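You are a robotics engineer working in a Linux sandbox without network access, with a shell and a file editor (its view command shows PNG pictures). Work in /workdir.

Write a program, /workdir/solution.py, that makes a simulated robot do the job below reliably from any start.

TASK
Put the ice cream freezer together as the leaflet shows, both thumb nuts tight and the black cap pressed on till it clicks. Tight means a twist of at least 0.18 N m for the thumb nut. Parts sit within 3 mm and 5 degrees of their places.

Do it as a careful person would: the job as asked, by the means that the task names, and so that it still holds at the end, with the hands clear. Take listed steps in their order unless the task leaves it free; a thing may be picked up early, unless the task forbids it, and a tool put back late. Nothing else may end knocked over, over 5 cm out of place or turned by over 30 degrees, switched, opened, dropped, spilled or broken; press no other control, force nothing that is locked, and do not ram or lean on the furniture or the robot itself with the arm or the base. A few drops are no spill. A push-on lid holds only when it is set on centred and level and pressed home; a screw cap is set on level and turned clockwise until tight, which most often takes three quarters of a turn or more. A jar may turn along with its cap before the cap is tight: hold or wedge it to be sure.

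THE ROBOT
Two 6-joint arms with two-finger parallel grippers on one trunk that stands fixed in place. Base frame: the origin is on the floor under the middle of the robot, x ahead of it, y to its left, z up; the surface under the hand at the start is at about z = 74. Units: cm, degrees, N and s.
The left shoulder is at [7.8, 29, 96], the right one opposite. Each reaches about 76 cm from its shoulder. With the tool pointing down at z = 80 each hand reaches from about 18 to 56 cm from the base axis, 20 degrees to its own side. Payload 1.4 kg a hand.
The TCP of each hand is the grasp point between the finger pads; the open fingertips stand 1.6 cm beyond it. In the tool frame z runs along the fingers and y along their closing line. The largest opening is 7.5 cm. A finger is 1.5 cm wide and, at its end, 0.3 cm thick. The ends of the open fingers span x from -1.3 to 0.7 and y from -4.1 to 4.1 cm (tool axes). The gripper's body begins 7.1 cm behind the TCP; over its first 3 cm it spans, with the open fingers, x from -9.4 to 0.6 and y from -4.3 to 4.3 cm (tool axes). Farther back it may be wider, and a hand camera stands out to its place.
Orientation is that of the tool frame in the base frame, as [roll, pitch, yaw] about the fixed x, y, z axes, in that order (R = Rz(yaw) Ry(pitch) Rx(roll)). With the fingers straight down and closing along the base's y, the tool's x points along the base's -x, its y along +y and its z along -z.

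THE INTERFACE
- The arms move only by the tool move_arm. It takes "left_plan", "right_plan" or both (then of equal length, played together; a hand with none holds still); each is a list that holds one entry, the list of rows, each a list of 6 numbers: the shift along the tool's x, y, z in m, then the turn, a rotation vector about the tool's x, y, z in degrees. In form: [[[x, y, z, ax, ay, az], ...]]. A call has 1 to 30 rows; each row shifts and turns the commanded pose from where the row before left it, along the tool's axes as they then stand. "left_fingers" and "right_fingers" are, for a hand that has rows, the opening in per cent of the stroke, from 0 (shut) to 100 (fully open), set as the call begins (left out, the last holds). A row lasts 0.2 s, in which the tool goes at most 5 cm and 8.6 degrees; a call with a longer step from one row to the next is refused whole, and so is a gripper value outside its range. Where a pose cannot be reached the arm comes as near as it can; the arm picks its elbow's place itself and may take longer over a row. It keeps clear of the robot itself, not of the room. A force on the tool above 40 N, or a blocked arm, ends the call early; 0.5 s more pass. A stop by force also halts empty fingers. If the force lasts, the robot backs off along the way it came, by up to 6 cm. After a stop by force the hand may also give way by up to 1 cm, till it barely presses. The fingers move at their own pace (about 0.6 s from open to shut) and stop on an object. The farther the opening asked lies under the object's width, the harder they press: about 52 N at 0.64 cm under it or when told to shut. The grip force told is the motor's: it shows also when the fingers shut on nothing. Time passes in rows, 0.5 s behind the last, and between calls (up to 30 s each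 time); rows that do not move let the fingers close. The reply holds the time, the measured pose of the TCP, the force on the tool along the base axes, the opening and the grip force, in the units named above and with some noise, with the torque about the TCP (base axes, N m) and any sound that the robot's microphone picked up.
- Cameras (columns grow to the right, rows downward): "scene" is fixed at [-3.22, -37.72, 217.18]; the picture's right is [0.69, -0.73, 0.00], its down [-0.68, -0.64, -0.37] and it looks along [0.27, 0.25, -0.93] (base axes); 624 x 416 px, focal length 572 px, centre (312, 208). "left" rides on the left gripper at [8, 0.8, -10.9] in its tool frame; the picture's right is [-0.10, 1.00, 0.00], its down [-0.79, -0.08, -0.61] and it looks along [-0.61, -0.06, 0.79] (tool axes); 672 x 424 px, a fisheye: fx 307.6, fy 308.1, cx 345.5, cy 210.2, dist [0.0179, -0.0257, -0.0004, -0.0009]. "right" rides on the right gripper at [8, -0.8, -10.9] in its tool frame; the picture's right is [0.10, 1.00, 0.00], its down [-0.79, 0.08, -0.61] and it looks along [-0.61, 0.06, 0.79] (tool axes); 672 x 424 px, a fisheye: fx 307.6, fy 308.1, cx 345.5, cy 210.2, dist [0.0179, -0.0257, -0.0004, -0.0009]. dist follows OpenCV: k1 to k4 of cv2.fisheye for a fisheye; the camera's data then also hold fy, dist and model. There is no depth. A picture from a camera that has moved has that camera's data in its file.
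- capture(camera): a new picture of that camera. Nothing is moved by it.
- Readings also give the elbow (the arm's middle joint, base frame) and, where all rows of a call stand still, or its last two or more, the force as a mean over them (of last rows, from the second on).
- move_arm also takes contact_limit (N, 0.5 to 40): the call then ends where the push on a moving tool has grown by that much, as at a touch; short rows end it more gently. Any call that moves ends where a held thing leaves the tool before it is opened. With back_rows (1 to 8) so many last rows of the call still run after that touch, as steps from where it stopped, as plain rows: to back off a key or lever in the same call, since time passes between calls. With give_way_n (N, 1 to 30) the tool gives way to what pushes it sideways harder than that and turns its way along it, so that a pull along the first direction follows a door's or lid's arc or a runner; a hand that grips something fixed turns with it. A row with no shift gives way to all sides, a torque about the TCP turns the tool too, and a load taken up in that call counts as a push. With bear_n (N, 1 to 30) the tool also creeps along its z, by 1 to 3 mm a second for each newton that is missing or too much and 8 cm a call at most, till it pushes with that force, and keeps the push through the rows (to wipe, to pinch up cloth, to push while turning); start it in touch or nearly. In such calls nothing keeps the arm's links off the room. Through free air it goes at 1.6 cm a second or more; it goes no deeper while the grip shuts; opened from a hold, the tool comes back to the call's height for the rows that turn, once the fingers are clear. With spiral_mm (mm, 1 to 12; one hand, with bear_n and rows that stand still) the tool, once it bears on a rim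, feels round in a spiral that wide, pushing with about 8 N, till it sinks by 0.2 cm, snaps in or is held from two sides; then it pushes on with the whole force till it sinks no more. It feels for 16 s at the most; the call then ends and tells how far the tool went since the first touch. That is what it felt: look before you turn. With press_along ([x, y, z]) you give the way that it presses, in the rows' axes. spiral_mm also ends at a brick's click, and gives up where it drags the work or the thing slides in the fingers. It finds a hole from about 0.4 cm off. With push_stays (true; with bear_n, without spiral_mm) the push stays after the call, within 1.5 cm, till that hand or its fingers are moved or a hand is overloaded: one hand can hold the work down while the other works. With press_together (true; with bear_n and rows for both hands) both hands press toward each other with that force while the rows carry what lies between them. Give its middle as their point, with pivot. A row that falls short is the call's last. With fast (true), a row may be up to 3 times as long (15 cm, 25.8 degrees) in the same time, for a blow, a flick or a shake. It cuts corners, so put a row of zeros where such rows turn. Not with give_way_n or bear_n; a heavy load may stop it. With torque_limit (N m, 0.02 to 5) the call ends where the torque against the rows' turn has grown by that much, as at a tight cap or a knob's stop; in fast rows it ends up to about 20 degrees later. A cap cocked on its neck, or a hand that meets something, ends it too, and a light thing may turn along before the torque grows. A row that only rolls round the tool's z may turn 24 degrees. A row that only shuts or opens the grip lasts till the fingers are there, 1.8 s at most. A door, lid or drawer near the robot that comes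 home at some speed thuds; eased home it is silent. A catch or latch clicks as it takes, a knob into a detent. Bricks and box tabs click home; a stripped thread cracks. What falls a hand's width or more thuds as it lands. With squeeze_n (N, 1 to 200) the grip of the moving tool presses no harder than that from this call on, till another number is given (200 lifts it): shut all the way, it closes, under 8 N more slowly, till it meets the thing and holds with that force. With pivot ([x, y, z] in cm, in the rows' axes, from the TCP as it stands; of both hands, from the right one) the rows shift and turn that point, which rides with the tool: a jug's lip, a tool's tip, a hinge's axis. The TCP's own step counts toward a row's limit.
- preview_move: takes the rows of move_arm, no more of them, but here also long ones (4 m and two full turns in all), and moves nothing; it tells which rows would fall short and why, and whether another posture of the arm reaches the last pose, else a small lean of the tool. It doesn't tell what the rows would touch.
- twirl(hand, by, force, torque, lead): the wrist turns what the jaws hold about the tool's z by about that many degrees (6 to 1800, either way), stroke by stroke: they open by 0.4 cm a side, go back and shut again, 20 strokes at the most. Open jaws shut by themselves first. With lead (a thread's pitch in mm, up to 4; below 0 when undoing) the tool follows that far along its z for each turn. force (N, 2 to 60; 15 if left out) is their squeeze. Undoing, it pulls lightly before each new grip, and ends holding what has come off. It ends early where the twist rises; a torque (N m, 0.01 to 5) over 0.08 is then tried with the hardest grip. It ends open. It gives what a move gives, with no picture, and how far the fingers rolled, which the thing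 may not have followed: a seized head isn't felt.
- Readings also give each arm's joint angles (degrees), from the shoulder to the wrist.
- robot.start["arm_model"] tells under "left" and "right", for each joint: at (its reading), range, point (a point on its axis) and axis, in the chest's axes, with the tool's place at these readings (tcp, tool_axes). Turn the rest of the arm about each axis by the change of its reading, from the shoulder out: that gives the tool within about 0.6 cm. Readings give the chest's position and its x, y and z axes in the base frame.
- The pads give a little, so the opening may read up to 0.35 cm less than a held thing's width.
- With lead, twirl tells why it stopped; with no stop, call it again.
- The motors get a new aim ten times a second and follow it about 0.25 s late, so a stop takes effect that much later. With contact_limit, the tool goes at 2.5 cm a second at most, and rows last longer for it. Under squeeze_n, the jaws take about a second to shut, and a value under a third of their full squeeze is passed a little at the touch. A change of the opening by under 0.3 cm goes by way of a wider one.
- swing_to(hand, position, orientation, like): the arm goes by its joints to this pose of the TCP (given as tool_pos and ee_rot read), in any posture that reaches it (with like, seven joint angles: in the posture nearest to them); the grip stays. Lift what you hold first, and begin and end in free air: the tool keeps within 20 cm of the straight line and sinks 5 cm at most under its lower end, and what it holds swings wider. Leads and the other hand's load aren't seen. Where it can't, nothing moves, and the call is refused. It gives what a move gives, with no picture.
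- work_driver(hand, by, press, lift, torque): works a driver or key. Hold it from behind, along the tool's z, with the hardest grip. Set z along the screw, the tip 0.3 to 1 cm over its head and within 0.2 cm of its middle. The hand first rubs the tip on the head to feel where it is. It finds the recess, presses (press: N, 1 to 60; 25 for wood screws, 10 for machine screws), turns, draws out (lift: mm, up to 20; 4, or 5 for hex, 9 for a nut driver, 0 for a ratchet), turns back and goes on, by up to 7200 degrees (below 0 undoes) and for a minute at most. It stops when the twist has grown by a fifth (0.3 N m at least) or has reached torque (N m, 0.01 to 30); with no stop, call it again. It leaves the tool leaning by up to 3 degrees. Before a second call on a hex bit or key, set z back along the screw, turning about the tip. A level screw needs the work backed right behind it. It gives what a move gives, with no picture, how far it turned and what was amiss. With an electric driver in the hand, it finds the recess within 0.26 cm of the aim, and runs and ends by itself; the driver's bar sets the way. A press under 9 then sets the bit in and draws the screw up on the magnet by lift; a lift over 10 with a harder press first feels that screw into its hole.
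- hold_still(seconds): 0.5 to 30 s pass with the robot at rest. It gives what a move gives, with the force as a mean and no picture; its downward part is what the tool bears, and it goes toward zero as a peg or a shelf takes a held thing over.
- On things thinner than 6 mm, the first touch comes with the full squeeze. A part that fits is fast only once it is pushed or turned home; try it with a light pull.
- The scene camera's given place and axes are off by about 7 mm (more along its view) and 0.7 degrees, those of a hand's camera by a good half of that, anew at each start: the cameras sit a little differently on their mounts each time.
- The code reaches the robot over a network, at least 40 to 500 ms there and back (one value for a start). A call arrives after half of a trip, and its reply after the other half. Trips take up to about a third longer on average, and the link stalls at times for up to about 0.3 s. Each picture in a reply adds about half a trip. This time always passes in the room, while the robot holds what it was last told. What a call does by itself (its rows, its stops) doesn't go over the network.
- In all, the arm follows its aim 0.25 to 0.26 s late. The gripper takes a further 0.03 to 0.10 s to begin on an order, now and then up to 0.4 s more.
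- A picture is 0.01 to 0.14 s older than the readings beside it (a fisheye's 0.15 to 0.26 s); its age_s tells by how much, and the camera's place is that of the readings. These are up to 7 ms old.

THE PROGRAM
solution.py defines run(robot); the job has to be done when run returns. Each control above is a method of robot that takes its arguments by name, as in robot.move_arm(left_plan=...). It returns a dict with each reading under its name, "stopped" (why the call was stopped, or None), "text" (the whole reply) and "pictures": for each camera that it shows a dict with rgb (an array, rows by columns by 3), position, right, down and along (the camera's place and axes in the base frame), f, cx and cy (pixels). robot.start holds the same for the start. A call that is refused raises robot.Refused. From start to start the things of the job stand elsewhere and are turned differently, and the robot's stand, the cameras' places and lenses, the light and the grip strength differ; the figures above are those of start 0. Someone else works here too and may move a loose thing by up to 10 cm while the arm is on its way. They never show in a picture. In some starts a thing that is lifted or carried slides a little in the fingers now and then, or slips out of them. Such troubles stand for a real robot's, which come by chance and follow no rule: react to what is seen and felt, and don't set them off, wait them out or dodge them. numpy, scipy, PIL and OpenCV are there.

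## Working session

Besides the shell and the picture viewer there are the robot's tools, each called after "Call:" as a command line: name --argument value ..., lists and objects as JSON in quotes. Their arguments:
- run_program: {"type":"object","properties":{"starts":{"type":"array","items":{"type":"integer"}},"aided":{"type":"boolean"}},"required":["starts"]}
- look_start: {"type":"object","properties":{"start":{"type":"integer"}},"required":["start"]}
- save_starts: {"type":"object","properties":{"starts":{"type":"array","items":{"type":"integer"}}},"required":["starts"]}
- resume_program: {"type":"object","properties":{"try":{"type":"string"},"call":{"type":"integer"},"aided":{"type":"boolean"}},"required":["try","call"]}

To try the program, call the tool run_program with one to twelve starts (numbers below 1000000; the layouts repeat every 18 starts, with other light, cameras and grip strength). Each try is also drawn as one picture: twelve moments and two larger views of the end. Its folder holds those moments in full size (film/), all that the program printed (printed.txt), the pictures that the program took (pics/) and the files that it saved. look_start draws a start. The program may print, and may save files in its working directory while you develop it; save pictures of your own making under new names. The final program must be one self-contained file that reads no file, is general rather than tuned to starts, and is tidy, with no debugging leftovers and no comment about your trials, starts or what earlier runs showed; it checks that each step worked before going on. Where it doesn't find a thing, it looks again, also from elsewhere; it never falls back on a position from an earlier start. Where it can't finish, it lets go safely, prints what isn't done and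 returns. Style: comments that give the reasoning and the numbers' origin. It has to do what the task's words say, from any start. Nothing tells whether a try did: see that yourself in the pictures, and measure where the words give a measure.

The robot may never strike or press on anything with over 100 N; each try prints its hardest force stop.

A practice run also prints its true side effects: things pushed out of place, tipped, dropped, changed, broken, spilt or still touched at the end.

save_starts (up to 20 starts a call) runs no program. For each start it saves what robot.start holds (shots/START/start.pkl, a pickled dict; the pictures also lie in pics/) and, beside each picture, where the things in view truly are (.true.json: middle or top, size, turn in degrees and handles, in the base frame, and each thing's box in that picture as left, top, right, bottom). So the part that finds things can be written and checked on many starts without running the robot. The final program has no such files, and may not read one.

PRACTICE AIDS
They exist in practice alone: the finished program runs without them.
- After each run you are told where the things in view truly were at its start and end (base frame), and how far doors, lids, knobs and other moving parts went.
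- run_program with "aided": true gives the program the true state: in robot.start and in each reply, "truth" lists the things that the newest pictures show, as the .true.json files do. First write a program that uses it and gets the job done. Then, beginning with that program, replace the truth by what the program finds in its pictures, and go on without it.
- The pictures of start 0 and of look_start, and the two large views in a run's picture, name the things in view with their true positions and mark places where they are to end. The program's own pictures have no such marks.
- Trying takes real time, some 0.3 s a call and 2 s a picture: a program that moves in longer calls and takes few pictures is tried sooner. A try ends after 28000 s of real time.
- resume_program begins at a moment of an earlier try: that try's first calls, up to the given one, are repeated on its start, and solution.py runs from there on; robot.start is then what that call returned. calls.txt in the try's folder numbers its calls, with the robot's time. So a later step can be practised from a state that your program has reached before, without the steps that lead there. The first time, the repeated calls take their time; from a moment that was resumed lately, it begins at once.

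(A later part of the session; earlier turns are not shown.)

View /workdir/runs/026_start8/film.png

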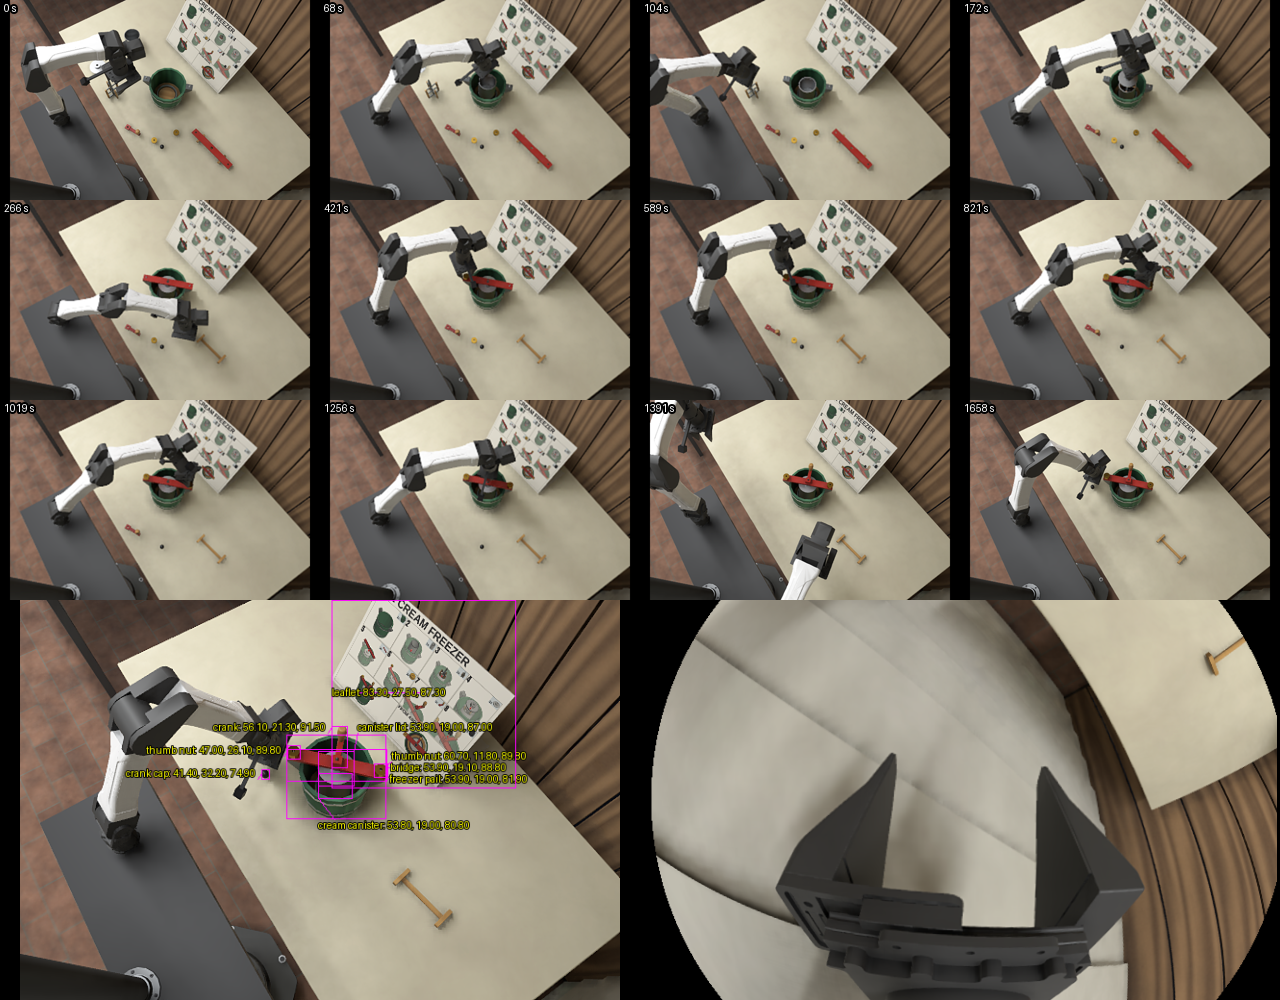

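```bash
cd /workdir && sed -n '/^PICK crank/,$p' runs/026_start11/dbg.txt | cut -c1-190 | head -150
```

```text
PICK crank left cost 0.1 lean 0 [43.11  3.15 75.81]
  see 389 left pail 427:0.82/0.7, bridge 429:0.92/3.5J, crank 128:0.96/2.5, cap 29:0.97/0.8
  see 391 left pail 467:0.83/3.1, bridge!! 77:0.32/1.4, crank 174:0.96/3.2
  see 393 left pail 332:0.91/2.4, crank 212:0.96/1.9
at grip left # 395 true [43.12  3.11 75.7 ] err [ 0.01 -0.04 -0.12] [-0.03 -0.1  -0.02] F [ 4.2 -2.5 -0.7] [0.03 0.04 0.09] w 4.2 0.0
  see 398 left pail 395:0.89/2.2J, crank 154:0.95/0.9
lifted left # 398 true [43.07  3.2  77.86]  F [ 0.5 -0.1 -3.1] [-0.04  0.01  0.04] w 2.11 60.2
   in hand moved [-0.01  0.02  0.07 -0.18 -0.21 -1.38]
      truth crank [45.9, 2.8, 78.6] -13.0 0 [76.1, 81.2]
FIT crank cost 3.8 lean 0
=== state crank_over at call 399
  see 400 left pail 485:0.92/2.5, bridge 439:0.65/1.7, dasher 43:0.67/1.2J, crank 154:0.96/0.5
   gate dasher 15.8 off [-0.11 -0.32  0.44] [-0.21  0.16  0.13] F [ 4.4 -2.9  1. ]
  see 402 left pail 487:0.93/1.6, bridge 446:0.82/5.3J, dasher 37:0.60/1.6J, crank 154:0.93/0.4
   gate dasher 15.8 off [ 0.06 -0.35 -0.16] [-0.15  0.08 -0.23] F [ 3.3 -2.3  0.7]
  see 404 left pail 493:0.95/1.6, bridge 439:0.84/1.0, dasher 26:0.72/0.4J, crank 154:0.95/0.4
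   gate dasher 15.8 off [ 0.02 -0.02 -0.26] [-0.01  0.29 -0.  ] F [ 3.6 -1.5  0. ]
  see 407 left pail 490:0.95/2.9, bridge 357:0.84/0.8, crank 154:0.90/0.3
   sunk 0 [0.74 2.2  1.36] F [ 2.4 -2.1  9.1]
      truth crank [43.7, 19.5, 93.9] -102.0 1 [91.4, 96.4]
  see 408 left pail 495:0.95/0.6, bridge 358:0.84/0.3, crank 155:0.90/0.2
   gate dasher 15.8 off [ 0.34  0.11 -0.96] [ 0.13 -1.33  0.08] F [ 2.4 -2.1  9.1]
  see 410 left pail 492:0.93/1.3, bridge 336:0.85/0.7, dasher 19:0.67/1.6J, crank 153:0.94/0.5
   gate dasher 15.8 off [-0.45  0.03 -0.4 ] [0.63 0.33 0.06] F [-3.9  1.6 -0.9]
  see 412 left pail 489:0.94/2.0, bridge 391:0.88/0.8, dasher 28:0.64/1.5J, crank 153:0.85/0.5
   gate dasher 15.8 off [-0.22 -0.29 -0.54] [ 0.21 -0.09  0.07] F [-5.5  0.7 -2. ]
  see 414 left pail 478:0.94/0.9, bridge 378:0.89/0.7, dasher 35:0.64/1.3, crank 153:0.92/0.7
   gate dasher 15.8 off [ 0.08 -0.04  0.09] [ 0.15 -0.27  0.21] F [-4.5  1.2 -2.7]
  see 417 left pail 491:0.94/1.8, bridge 349:0.81/0.4, crank 152:0.94/0.4
   sunk 0 [1.16 2.18 0.21] F [ 4.5 -2.6  8. ]
      truth crank [43.8, 19.9, 93.9] -102.0 0 [91.4, 96.4]
  see 418 left pail 491:0.91/0.4, bridge 349:0.81/0.2, dasher 20:0.63/1.1, crank 151:0.95/0.4
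   gate dasher 15.8 off [-0.15  0.26 -1.81] [-0.09 -0.18  0.03] F [ 4.5 -2.6  8. ]
  see 420 left pail 475:0.94/1.3, bridge 414:0.89/1.1, dasher 21:0.69/0.7, crank 153:0.93/0.7
   gate dasher 15.8 off [ 0.12  0.17 -0.19] [0.08 0.14 0.1 ] F [-5.1  1.1 -1.7]
  see 422 left pail 478:0.93/1.1, bridge 334:0.89/0.2, dasher!! 36:0.49/1.0J, crank 153:0.97/0.6
   gate dasher 15.8 off [-0.01  0.04  0.12] [-0.23  0.3   0.04] F [ 0.2  0.7 -0.5]
  see 426 left pail 494:0.90/4.0, bridge 329:0.80/0.4, crank 152:0.94/0.9J
   sunk 0 [1.12 2.2  0.67] F [ 3.7 -1.9  8.8]
      truth crank [44.1, 19.7, 93.9] -101.0 1 [91.4, 96.4]
  see 427 left pail 491:0.93/0.9, bridge 325:0.81/0.3, dasher 22:0.60/0.7J, crank 152:0.93/0.2
   gate dasher 15.8 off [ 0.17 -0.42 -1.93] [ 0.04 -0.68  0.63] F [ 3.7 -1.9  8.8]
  see 429 left pail 473:0.94/2.0, bridge 380:0.90/0.5, dasher!! 24:0.43/1.4, crank 154:0.95/0.5
   gate dasher 15.8 off [ 0.11 -0.12 -0.09] [-0.03 -0.12 -0.22] F [ 0.2 -1.2 -2.6]
  see 431 left pail 466:0.93/0.4, bridge 321:0.91/0.5, dasher 24:0.59/1.4, crank 154:0.96/0.7
   gate dasher 15.8 off [0.18 0.05 0.24] [-0.4  -0.6   0.07] F [ 2.2 -1.4 -0.2]
  see 433 left pail 466:0.92/1.9, bridge 362:0.97/0.1, dasher!! 28:0.51/1.4, crank 154:0.96/0.1
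   gate dasher 15.8 off [-0.09  0.14  0.23] [-0.2   0.    0.09] F [-1.4  0.6  0.3]
  see 435 left pail 472:0.94/0.5, bridge 322:0.91/0.4, dasher 18:0.73/0.3J, crank 154:0.95/0.4
   gate dasher 15.8 off [-0.02 -0.03 -0.26] [ 0.13  0.43 -0.03] F [-1.7  0.7 -0.5]
  see 438 left pail 484:0.92/1.1, bridge 475:0.87/0.6, crank 150:0.87/0.2
   sunk 0 [1.54 2.22 1.18] F [ 5.4 -1.5  6.4]
      truth crank [44.3, 20.0, 93.9] -102.0 1 [91.4, 96.5]
  see 439 left pail 483:0.93/0.4, bridge 475:0.87/0.4, dasher 22:0.77/0.3, crank 151:0.88/0.1
   gate dasher 15.8 off [ 0.59  0.19 -1.78] [-0.22 -1.15 -0.07] F [ 5.4 -1.5  6.4]
  see 441 left pail 473:0.93/1.4, bridge 349:0.87/0.8, dasher 31:0.72/1.5, crank 154:0.98/0.3
   gate dasher 15.8 off [0.25 0.16 0.25] [-0.14 -0.29 -0.24] F [-0.1 -0.5 -2.2]
  see 443 left pail 476:0.94/1.2, bridge 353:0.92/0.4, dasher 37:0.61/1.0J, crank 154:0.97/0.2
   gate dasher 15.8 off [0.31 0.08 0.08] [-0.11 -0.33  0.04] F [ 4.9 -1.2  1.7]
  see 445 left pail 484:0.93/0.8, bridge 383:0.92/0.3, dasher 42:0.58/1.4, crank 154:0.96/0.1
   gate dasher 15.8 off [ 0.   -0.05 -0.23] [-0.09 -0.13 -0.07] F [ 3.8 -1.1  0. ]
  see 448 left pail 498:0.92/2.4, bridge 365:0.84/0.6, crank 154:0.90/0.1
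   sunk 0 [0.89 2.21 0.5 ] F [ 1.8 -0.5  8.1]
      truth crank [43.7, 19.6, 93.9] -102.0 1 [91.4, 96.4]
  see 449 left pail 496:0.92/0.4, bridge 365:0.84/0.3, dasher 22:0.68/0.3J, crank 151:0.90/0.2
   gate dasher 15.8 off [-0.3   0.   -2.03] [-0.03 -0.5   0.22] F [ 1.8 -0.5  8.1]
  see 451 left pail 483:0.93/1.4, bridge 380:0.91/0.3, dasher!! 79:0.31/1.7, crank 154:0.96/0.3
   gate dasher 15.8 off [-0.16 -0.08 -0.36] [0.17 0.48 0.16] F [-4.5  1.3 -2.7]
  see 453 left pail 473:0.95/1.3, bridge 406:0.92/0.5, dasher 39:0.66/0.8J, crank 154:0.98/0.1
   gate dasher 15.8 off [ 0.03 -0.24  0.41] [0.1  0.11 0.06] F [ 1.1 -1.  -1.9]
  see 455 left pail 480:0.94/0.5, bridge 371:0.92/0.2, dasher 38:0.57/1.5, crank 154:0.97/0.1
   gate dasher 15.8 off [-0.05 -0.21  0.09] [ 0.03 -0.15 -0.21] F [ 4.1 -2.8  1.4]
  see 457 left pail 476:0.92/0.7, bridge 353:0.90/0.4, dasher 24:0.59/1.0, crank 176:0.96/0.1
   gate dasher 15.8 off [ 0.03  0.05 -0.16] [-0.13 -0.12  0.07] F [ 2.7 -1.5  1.5]
  see 460 left pail 486:0.93/2.5, bridge 344:0.83/0.5, crank 149:0.91/0.2
   sunk 0 [1.27 2.21 1.04] F [ 2.4 -0.2  7.6]
      truth crank [44.1, 19.9, 93.9] -102.0 1 [91.4, 96.5]
  see 461 left pail 487:0.91/0.4, bridge 342:0.82/0.3, dasher 19:0.58/1.5, crank 152:0.91/0.1
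   gate dasher 15.8 off [ 0.43 -0.02 -1.74] [-0.17 -1.03  0.04] F [ 2.4 -0.2  7.6]
  see 463 left pail 478:0.92/2.1, bridge 374:0.89/0.5, dasher!! 23:0.55/1.2, crank 154:0.92/0.2
   gate dasher 15.8 off [ 0.04  0.04 -0.14] [ 0.04  0.03 -0.03] F [-3.1  1.7 -3.2]
  see 466 left pail 491:0.93/1.0, bridge 351:0.83/0.3, crank 154:0.90/0.1
   sunk 0 [1.19 2.21 0.51] F [ 5.6 -1.7  9.7]
      truth crank [43.8, 19.9, 93.9] -102.0 1 [91.4, 96.5]
the crank does not go on
FIT crank cost 6.3 lean 1
=== state crank_over at call 468
  see 469 left pail 541:0.93/1.2, bridge 764:0.82/1.9, dasher 44:0.81/1.4J, crank 152:0.93/0.3
   gate dasher 15.8 off [ 0.82 -0.54 -1.11] [-0.22  0.02 -0.74] F [ 5.9 -1.8  1. ]
  see 471 left pail 552:0.94/1.2, bridge 705:0.83/1.2, dasher 37:0.79/1.3, crank 154:0.93/0.2
   gate dasher 15.8 off [ 0.07 -0.12  0.13] [-0.15 -0.05 -0.25] F [ 5.5 -1.4  0. ]
  see 473 left pail 561:0.90/0.9, bridge 696:0.84/0.7, dasher 36:0.79/1.4J, crank 154:0.92/0.2
   gate dasher 15.8 off [-0.13 -0.06  0.26] [-0.17 -0.14  0.02] F [ 5.7 -2.2  0.1]
  see 475 left pail 567:0.92/2.2, bridge 696:0.84/0.6, dasher 31:0.64/1.2, crank 155:0.92/0.2
   gate dasher 15.8 off [-0.13 -0.02  0.05] [-0.   -0.04  0.02] F [-5.   0.8 -1.5]
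  see 478 left pail 590:0.90/2.4, bridge 743:0.84/0.9, crank 155:0.93/0.2
   sunk 0 [0.81 2.19 0.54] F [ 7.1 -2.2 10.3]
      truth crank [46.3, 21.3, 93.9] -15.0 1 [91.4, 96.5]
  see 479 left pail 590:0.91/0.6, bridge 744:0.83/0.7, crank 155:0.94/0.2
   gate dasher 15.8 off [-0.02  0.05 -1.52] [ 0.13 -0.54  0.03] F [ 7.1 -2.2 10.3]
  see 481 left pail 591:0.93/1.8, bridge 745:0.84/0.9, crank 156:0.94/0.2
   sunk 0 [0.82 2.19 0.84] F [ 6.5 -2.2 10.6]
      truth crank [46.2, 21.4, 93.9] -15.0 1 [91.4, 96.5]
  see 482 left pail 592:0.91/0.6, bridge 744:0.84/0.7, crank 176:0.94/0.2
   gate dasher 15.8 off [-0.28  0.23 -1.52] [ 0.   -0.85 -0.03] F [ 6.5 -2.2 10.6]
  see 484 left pail 572:0.94/2.1, bridge 692:0.83/0.4, dasher 20:0.61/1.1J, crank 175:0.91/0.2
   gate dasher 15.8 off [-0.41  0.42  0.2 ] [0.44 0.69 0.04] F [-5.   2.  -2.5]
  see 486 left pail 553:0.93/0.9, bridge 716:0.81/1.0, dasher 37:0.65/1.0J, crank 176:0.93/0.3
   gate dasher 15.8 off [ 0.05  0.16 -0.26] [0.06 0.11 0.28] F [-5.2  1.3 -1.8]
  see 488 left pail 568:0.94/1.8, bridge 705:0.81/0.8, dasher 27:0.59/0.8, crank 176:0.92/0.3
   gate dasher 15.8 off [-0.12  0.19 -0.15] [0.14 0.44 0.26] F [ 3.9 -0.3 -0.4]
  see 490 left pail 549:0.92/1.4, bridge 714:0.83/0.7, dasher 43:0.66/0.9, crank 177:0.94/0.2
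   gate dasher 15.8 off [0.08 0.11 0.09] [-0.   -0.07  0.26] F [ 3.2 -0.5 -1.9]
  see 493 left pail 567:0.94/2.8, bridge 759:0.83/0.4, crank 177:0.96/0.2
   sunk 0 [0.36 2.2  0.73] F [ 4.2 -0.3  7.9]
      truth crank [46.6, 21.0, 93.9] -15.0 1 [91.4, 96.5]
  see 494 left pail 567:0.94/0.6, bridge 758:0.84/0.3, dasher!! 25:0.47/0.6, crank 177:0.96/0.2
   gate dasher 15.8 off [ 0.17 -0.37 -1.2 ] [-0.09 -0.73  0.01] F [ 4.2 -0.3  7.9]
  see 496 left pail 556:0.93/1.3, bridge 708:0.85/0.5, dasher 40:0.64/1.0J, crank 177:0.93/0.2
   gate dasher 15.8 off [ 0.13 -0.39 -0.14] [-0.03 -0.15 -0.35] F [-6.2  1.  -1.5]
  see 498 left pail 564:0.94/1.6, bridge 694:0.82/0.8, dasher!! 30:0.52/1.1, crank 177:0.92/0.2
   gate dasher 15.8 off [-0.09 -0.17 -0.07] [ 0.17  0.35 -0.21] F [ 4.8 -1.2  0.3]
  see 500 left pail 568:0.92/0.5, bridge 695:0.81/0.3, dasher 35:0.66/0.9J, crank 177:0.93/0.2
   gate dasher 15.8 off [ 0.35 -0.05 -0.67] [ 0.05 -0.05  0.09] F [ 4.3 -2.1  0.4]
  see 502 left pail 554:0.94/1.6, bridge 672:0.84/0.3, dasher 42:0.61/1.5J, crank 178:0.91/0.2
   gate dasher 15.8 off [-0.17  0.14  0.36] [ 0.05 -0.1   0.1 ] F [ 2.6 -1.8 -1.5]
  see 506 left pail 589:0.93/2.6, bridge 749:0.83/0.3, crank 178:0.95/0.2
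   sunk 0 [0.79 2.19 1.41] F [ 5.1 -1.2  9.6]
      truth crank [46.3, 21.4, 94.0] -15.0 2 [91.3, 96.6]
  see 507 left pail 595:0.94/0.4, bridge 750:0.84/0.3, dasher!! 5:0.00/0.0, crank 178:0.95/0.2
   gate dasher 15.8 off [ 0.27  0.29 -1.57] [-0.36 -1.36  0.1 ] F [ 5.1 -1.2  9.6]
  see 509 left pail 584:0.89/1.8, bridge 686:0.82/0.5, dasher 40:0.60/1.5J, crank 177:0.91/0.2
   gate dasher 15.8 off [ 0.2  -0.12 -0.27] [-0.07 -0.35 -0.15] F [-6.3  1.6 -2.5]
  see 511 left pail 552:0.91/1.3, bridge 671:0.83/0.4, dasher 40:0.58/1.1, crank 177:0.91/0.2
   gate dasher 15.8 off [ 0.05 -0.09  0.25] [ 0.   -0.07 -0.04] F [-3.7  1.8 -2.2]
  see 514 left pail 570:0.93/3.2, bridge 736:0.84/0.6, crank 177:0.96/0.2
   sunk 0 [0.98 2.2  0.82] F [ 7.7 -2.   5.3]
      truth crank [46.0, 21.1, 93.9] -15.0 1 [91.4, 96.5]
  see 515 left pail 577:0.93/0.5, bridge 736:0.83/0.4, dasher 27:0.58/1.1J, crank 173:0.96/0.2
   gate dasher 15.8 off [-0.08  0.11 -1.98] [-0.21 -0.8  -0.04] F [ 7.7 -2.   5.3]
  see 517 left pail 558:0.92/2.5, bridge 682:0.83/0.4, dasher!! 32:0.52/2.5, crank 177:0.91/0.2
   gate dasher 15.8 off [-0.01  0.04 -0.2 ] [-0.07 -0.    0.1 ] F [-5.8  1.7 -2.1]
  see 520 left pail 580:0.91/4.3, bridge 750:0.84/0.5, crank 174:0.97/0.2
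   sunk 0 [0.68 2.2  0.99] F [ 5.2 -1.4  8.2]
      truth crank [46.3, 21.0, 93.9] -15.0 1 [91.4, 96.5]
  see 521 left pail 584:0.91/1.6, bridge 751:0.82/0.3, dasher!! 24:0.54/1.7, crank 174:0.96/0.2
   gate dasher 15.8 off [ 0.47 -0.15 -1.98] [-0.32 -0.94  0.11] F [ 5.2 -1.4  8.2]
  see 523 left pail 558:0.91/1.2, bridge 680:0.84/0.6, dasher 47:0.59/2.1J, crank 177:0.92/0.2
   gate dasher 15.8 off [ 0.29 -0.41  0.03] [-0.05 -0.61  0.04] F [-3.6  1.1 -2.3]
  see 525 left pail 547:0.91/1.8, bridge 656:0.84/0.6, dasher!! 32:0.40/1.0, crank 177:0.90/0.2
```

```bash
cd /workdir && sed -n '/^PICK crank/,$p' runs/026_start8/dbg.txt | grep -v 'try' | cut -c1-170 | head -60; echo ...; sed -n '/^FIT cap/,$p' runs/026_start8/dbg.txt | grep -v 'try' | cut -c1-170 | head -70; echo; python3 -c "
import cv2,numpy as np
ims=[cv2.imread(f'runs/026_start11/o{n}_left.jpg')[150:600,400:950] for n in (400,404,407,414)]
cv2.imwrite('v.png',np.vstack([np.hstack(ims[:2]),np.hstack(ims[2:])]))"
```

```text
PICK crank left cost 1.6 lean 24 [28.07 15.36 75.96]
  see 475 left pail 464:0.90/1.7, bridge 213:0.90/2.1, crank 95:0.98/1.3, cap 20:1.00/1.3
  see 477 left pail 493:0.85/0.6, bridge 180:0.85/1.1, crank 167:0.97/0.7
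  see 479 left pail 310:0.89/1.0, bridge 51:0.89/0.8, crank 180:0.94/1.7
at grip left # 480 true [28.05 15.36 75.92] err [-0.02  0.01 -0.04] [ 0.25  0.12 -0.18] F [0.6 0.8 2.5] [-0.02  0.06 -0.1 ] w 4.24 0.1
  see 483 left pail 342:0.86/0.9, bridge 83:0.95/0.6, crank 149:0.93/0.4
lifted left # 483 true [28.02 15.35 78.48]  F [ 1.4  0.4 -4.2] [ 0.   -0.04 -0.04] w 2.09 55.3
   in hand moved [-0.03 -0.    0.01  0.04  0.03  0.01]
      truth crank [30.1, 12.4, 79.0] -65.0 0 [76.5, 81.6]
FIT crank cost 1.0 lean 24
=== state crank_over at call 485
  see 486 left pail 432:0.93/0.8, bridge 787:0.79/0.6, dasher 62:0.83/1.6, crank 148:0.93/0.5
   gate dasher 15.8 off [-0.47 -0.2   0.88] [-0.41  0.06 -0.35] F [ 2.8 -1.6  0.4]
  see 488 left pail 448:0.92/0.6, bridge 819:0.78/0.7, dasher 48:0.90/0.8, crank 147:0.96/0.5
   gate dasher 15.8 off [-0.2  -0.02 -0.06] [-0.19  0.33 -0.05] F [-1.3  0.7  0.2]
  see 490 left pail 433:0.94/2.0, bridge 837:0.79/0.4, dasher 51:0.88/1.5, crank 147:0.95/0.4
   gate dasher 15.8 off [ 0.22 -0.11 -0.3 ] [-0.25 -0.06 -0.01] F [ 0.4 -0.2  0.2]
  see 492 left pail 467:0.92/1.1, bridge 826:0.78/0.6, dasher 43:0.86/0.4, crank 147:0.96/0.3
   gate dasher 15.8 off [-0.28  0.05 -0.38] [ 0.1   1.   -0.07] F [ 0.3 -0.2 -2.8]
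  see 494 left pail 455:0.91/1.9, bridge 825:0.79/0.3, dasher 51:0.89/0.5J, crank 147:0.96/0.2
   gate dasher 15.8 off [-0.08  0.01 -0.03] [0.14 0.19 0.08] F [-2.  -0.2 -2.9]
  see 497 left pail 508:0.93/2.2, bridge 823:0.80/0.2, crank 147:0.94/0.3
   sunk 0 [0.28 1.3  1.04] F [ 7.  -2.7  8.8]
      truth crank [55.9, 21.1, 93.0] 45.0 2 [90.5, 95.6]
  see 501 left pail 479:0.91/1.0, bridge 820:0.80/0.4, crank 147:0.93/0.3
   sunk 1 [0.27 1.33 1.19] F [ 7.4 -2.9  5.6]
      truth crank [55.9, 21.1, 93.0] 45.0 2 [90.5, 95.6]
  see 502 left pail 476:0.91/0.2, bridge 821:0.80/0.2, dasher 28:0.90/1.7, crank 147:0.93/0.3
   gate dasher 15.8 off [ 0.12 -0.13 -1.16] [-0.58 -1.03 -0.25] F [ 7.4 -2.9  5.6]
  see 504 left pail 429:0.93/0.8, bridge 833:0.79/0.4, dasher 49:0.79/0.8, crank 147:0.94/0.1
   gate dasher 15.8 off [ 0.01 -0.12  0.01] [-0.32 -0.26 -0.1 ] F [-7.6  2.  -3.2]
  see 506 left pail 416:0.93/1.2, bridge 837:0.78/0.4, dasher 53:0.89/0.7, crank 147:0.95/0.2
   gate dasher 15.8 off [0.06 0.04 0.1 ] [ 0.03 -0.26  0.08] F [-0.2 -0.5  0.4]
  see 508 left pail 412:0.93/2.5, bridge 846:0.77/0.4, crank 148:0.93/0.3
   sunk 0 [0.45 2.25 1.39] F [ 3.7 -1.8  3.7]
      truth crank [56.1, 21.3, 94.0] 45.0 2 [91.4, 96.6]
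  see 509 left pail 413:0.94/1.3, bridge 845:0.77/0.3, dasher 49:0.77/0.9, crank 148:0.92/0.2
   gate dasher 15.8 off [-0.    0.12 -0.22] [-0.31 -1.34  0.04] F [ 3.7 -1.8  3.7]
  see 511 left pail 440:0.92/1.6, bridge 844:0.79/0.2, dasher 49:0.87/1.0, crank 148:0.96/0.1
   gate dasher 15.8 off [-0.08  0.13 -0.06] [ 0.08 -0.05  0.35] F [-8.3  2.7 -2.9]
  see 513 left pail 407:0.95/1.7, bridge 840:0.77/0.4, dasher 54:0.84/1.5, crank 148:0.94/0.2
   gate dasher 15.8 off [0.05 0.05 0.08] [0.13 0.12 0.25] F [-6.8  2.4 -2.4]
  see 515 left pail 404:0.93/1.3, bridge 854:0.78/0.5, crank 148:0.96/0.1
   sunk 0 [0.73 2.26 1.34] F [13.  -5.8  5.3]
      truth crank [56.4, 21.2, 94.0] 45.0 2 [91.4, 96.6]
  see 516 left pail 404:0.94/0.5, bridge 854:0.78/0.3, dasher 53:0.93/0.5J, crank 148:0.96/0.1
   gate dasher 15.8 off [ 0.53 -0.11 -0.31] [-0.31 -1.3   0.01] F [13.  -5.8  5.3]
  see 518 left pail 422:0.94/0.6, bridge 833:0.80/0.2, dasher 54:0.82/0.9, crank 148:0.95/0.1
   gate dasher 15.8 off [-0.07  0.06 -0.06] [ 0.14  0.12 -0.06] F [-7.6  2.8 -2.6]
  see 520 left pail 416:0.92/0.6, bridge 847:0.78/0.4, crank 148:0.95/0.2
   sunk 0 [0.46 2.23 1.13] F [ 8.9 -3.4  5.1]
      truth crank [56.1, 21.2, 94.0] 45.0 2 [91.4, 96.5]
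  see 521 left pail 414:0.93/0.7, bridge 847:0.78/0.3, dasher 51:0.83/0.7, crank 148:0.95/0.2
   gate dasher 15.8 off [ 0.43  0.28 -0.39] [-0.25 -1.1  -0.02] F [ 8.9 -3.4  5.1]
  see 523 left pail 420:0.93/0.5, bridge 822:0.79/0.2, dasher 56:0.89/1.2, crank 148:0.95/0.1
   gate dasher 15.8 off [0.05 0.25 0.15] [ 0.02 -0.09 -0.06] F [-6.9  2.8 -2.9]
  see 525 left pail 428:0.93/0.7, bridge 820:0.82/0.3, dasher 51:0.85/0.4, crank 148:0.90/0.1
   gate dasher 15.8 off [0.11 0.04 0.08] [-0.03  0.02 -0.18] F [-5.3  2.7 -1.7]
  see 527 left pail 435:0.95/0.6, bridge 832:0.81/0.1, crank 148:0.94/0.1
   sunk 0 [0.4  2.25 1.33] F [ 6.6 -1.8  3.8]
...
FIT cap cost 0.4 lean 16
=== state cap_over at call 666
  see 667 left pail 430:0.89/2.0, bridge 491:0.81/1.4, dasher 39:0.85/2.2J, cap 35:0.92/0.7
   gate dasher 15.8 off [-0.76 -0.34  0.97] [ 0.41 -0.17 -0.47] F [ 9.  -1.   2.4]
  see 669 left pail 372:0.94/3.2, bridge 503:0.75/1.0, dasher 41:0.89/1.1, cap 36:0.98/0.6
   gate dasher 15.8 off [-0.31 -0.4   0.58] [ 0.13 -0.87 -1.11] F [-6.2  0.5  0. ]
  see 671 left pail 410:0.91/0.9, bridge 517:0.80/0.2, dasher 29:0.86/0.5, cap 36:0.94/0.6
   gate dasher 15.8 off [-0.21 -0.07  0.03] [ 0.29 -0.01 -0.35] F [-2.8  0.3  0.5]
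  see 673 left pail 408:0.90/0.6, bridge 518:0.74/0.5, dasher 26:0.76/0.5, cap 36:0.95/0.3
   gate dasher 15.8 off [-0.19  0.01  0.01] [ 0.06  0.25 -0.29] F [-7.9  1.5 -1.5]
  see 675 left pail 385:0.95/0.9, bridge 521:0.72/0.6, dasher 28:0.79/1.7J, cap 36:0.95/0.4
   gate dasher 15.8 off [-0.16  0.19  0.37] [ 0.1   0.33 -0.01] F [-9.   2.1 -1.2]
  see 677 left pail 374:0.96/2.7, bridge 521:0.71/0.7, cap 36:0.99/0.3
   sunk 0 [0.65 0.96 0.81] F [ 6.6 -1.8  6.5]
      truth crank cap [54.3, 18.8, 92.3] -135.0 1 [91.4, 93.2]
  see 678 left pail 374:0.96/1.7, bridge 521:0.68/1.1, dasher 25:0.84/1.3, cap 36:0.99/0.3
   gate dasher 15.8 off [0.02 0.13 0.49] [-0.02 -0.83 -0.03] F [ 6.6 -1.8  6.5]
  see 680 left pail 363:0.96/4.3, bridge 525:0.74/0.4J, dasher 25:0.84/1.6, cap 36:0.99/0.3
   gate dasher 15.8 off [0.01 0.1  0.58] [ 0.03 -0.78  0.16] F [-5.6  2.   0. ]
  see 682 left pail 359:0.89/2.5, bridge 529:0.68/1.7, dasher 23:1.00/0.8, cap 35:0.99/0.3
   gate dasher 15.8 off [-0.02  0.09  0.64] [ 0.25 -0.36 -0.15] F [-8.8  2.3  0.8]
  see 684 left pail 357:0.96/2.2, bridge 531:0.73/1.0, dasher 16:0.96/1.6J, cap 36:0.98/0.2
   gate dasher 15.8 off [-0.26 -0.4   0.72] [ 0.2  -0.49  0.19] F [ 5.3 -0.9  9.7]
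  see 686 left pail 335:0.96/2.2, bridge 532:0.67/1.1, cap 35:0.98/0.2
   gate dasher 15.8 off [-0.16 -0.41  0.75] [-0.86 -0.31 -0.14] F [-3.9 -1.   5.7]
  see 688 left pail 338:0.97/3.6, bridge 528:0.76/0.9, cap 35:0.99/0.2
   sunk 0 [1.13 0.95 1.7 ] F [ 2.2 -1.1 12. ]
      truth crank cap [54.8, 18.8, 92.3] -135.0 2 [91.3, 93.2]
  see 689 left pail!! 346:0.53/3.2J, bridge 541:0.64/2.5J, cap 35:0.81/0.4
   gate dasher 15.8 off [-0.22 -0.22  0.74] [-1.04 -1.31 -0.54] F [ 2.2 -1.1 12. ]
  see 691 left pail 353:0.97/1.7, bridge 554:0.74/2.4J, cap 25:0.93/0.3
   gate dasher 15.8 off [-0.02 -0.21 -0.17] [-0.84 -0.05 -0.39] F [-9.1  0.8  1.9]
  see 693 left pail 358:0.94/0.9, bridge 558:0.73/0.6, cap 26:0.94/0.3
   gate dasher 15.8 off [ 0.02 -0.18 -0.17] [-0.58  0.12  0.12] F [-8.3  2.   1.5]
  see 695 left pail 356:0.96/0.4, bridge 560:0.73/0.4, dasher!! 8:0.00/0.0, cap 27:0.94/0.4
   gate dasher 15.8 off [ 0.05 -0.14 -0.17] [-0.4   0.26  0.25] F [-8.9  1.5  0.7]
  see 697 left pail 354:0.96/1.2, bridge 560:0.71/0.4, cap 25:0.93/0.3
   gate dasher 15.8 off [ 0.08 -0.13 -0.2 ] [-0.23  0.01  0.17] F [ 7.2 -2.5  5.7]
  see 699 left pail 349:0.98/1.1, bridge 554:0.72/0.4, cap 25:0.92/0.3
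   sunk 0 [1.47 0.02 1.17] F [ 5.  -2.1  9.5]
      truth crank cap [55.1, 18.9, 91.3] -134.0 2 [90.4, 92.3]
  see 700 left pail 348:0.98/0.6, bridge 554:0.67/0.4, cap 25:0.93/0.2
   gate dasher 15.8 off [ 0.17 -0.42 -0.19] [-0.42 -1.07 -0.07] F [ 5.  -2.1  9.5]
  see 702 left pail 354:0.96/2.2, bridge 556:0.65/0.8, cap 26:0.92/0.3
   gate dasher 15.8 off [ 0.18 -0.35 -0.19] [-0.16 -0.39 -0.25] F [-4.4 -0.2  3.7]
  see 704 left pail 357:0.95/1.1, bridge 556:0.71/0.7, cap 26:0.97/0.2
   gate dasher 15.8 off [ 0.19 -0.12 -0.2 ] [ 0.22 -0.21 -0.1 ] F [-0.2 -1.3  3.7]
  see 706 left pail 357:0.95/1.7, bridge 564:0.72/3.3J, cap 26:0.94/0.2
   gate dasher 15.8 off [ 0.17 -0.06 -0.2 ] [ 0.08 -0.23 -0.17] F [13.8 -4.2  6.4]
  see 708 left pail 357:0.95/0.9, bridge 564:0.80/1.1, cap 26:0.89/0.2
   gate dasher 15.8 off [ 0.14 -0.02 -0.21] [ 0.09 -0.12 -0.03] F [ 1.9 -1.5  0.8]
  see 710 left pail 351:0.95/1.1, bridge 559:0.67/0.9, cap 26:0.89/0.2
   sunk 0 [1.47 0.   1.17] F [ 7.2 -2.7  8.2]
      truth crank cap [55.1, 19.4, 91.3] -134.0 2 [90.4, 92.3]
  see 711 left pail 353:0.95/0.5, bridge 562:0.70/0.6, cap 26:0.88/0.2
   gate dasher 15.8 off [ 0.26  0.3  -0.2 ] [-0.29 -1.11  0.12] F [ 7.2 -2.7  8.2]
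  see 713 left pail 362:0.94/1.7, bridge 566:0.74/0.7, cap 27:0.94/0.2
   gate dasher 15.8 off [ 0.21  0.36 -0.2 ] [ 0.05 -0.23  0.32] F [-8.1  0.9 -0.2]
  see 715 left pail 365:0.95/1.3, bridge 567:0.73/0.4, cap 30:0.90/0.9J
   gate dasher 15.8 off [ 0.11  0.33 -0.18] [-1.24  1.24  1.16] F [-5.6  0.9  1.1]
  see 717 left pail 360:0.96/1.4, bridge 563:0.65/1.1, dasher 10:0.90/0.9J, cap 29:0.94/0.6
   gate dasher 15.8 off [ 0.35  0.67 -0.19] [0.14 0.39 0.31] F [ 9.3 -1.5  3. ]
  see 719 left pail 379:0.95/1.3, bridge 563:0.71/1.2J, dasher 11:0.80/1.1, cap 30:0.90/0.3
   gate dasher 15.8 off [ 0.75  0.16 -0.21] [0.9  0.11 0.08] F [8.8 0.1 3.1]
  see 721 left pail 379:0.93/4.0, bridge 559:0.70/0.9J, cap 27:0.94/0.3
   sunk 0 [1.18 0.1  2.14] F [ 8.4 -0.8  7.4]
      truth crank cap [54.8, 19.3, 91.4] -134.0 2 [90.4, 92.3]
  see 722 left pail 374:0.94/0.8, bridge 533:0.79/1.0J, dasher 22:0.80/1.6, cap 27:0.89/0.3
   gate dasher 15.8 off [0.36 0.08 0.17] [ 0.06 -2.08  0.1 ] F [ 8.4 -0.8  7.4]
  see 724 left pail 386:0.92/1.1, bridge 424:0.81/1.1, dasher 18:0.88/0.5J, cap 32:0.91/0.4
```

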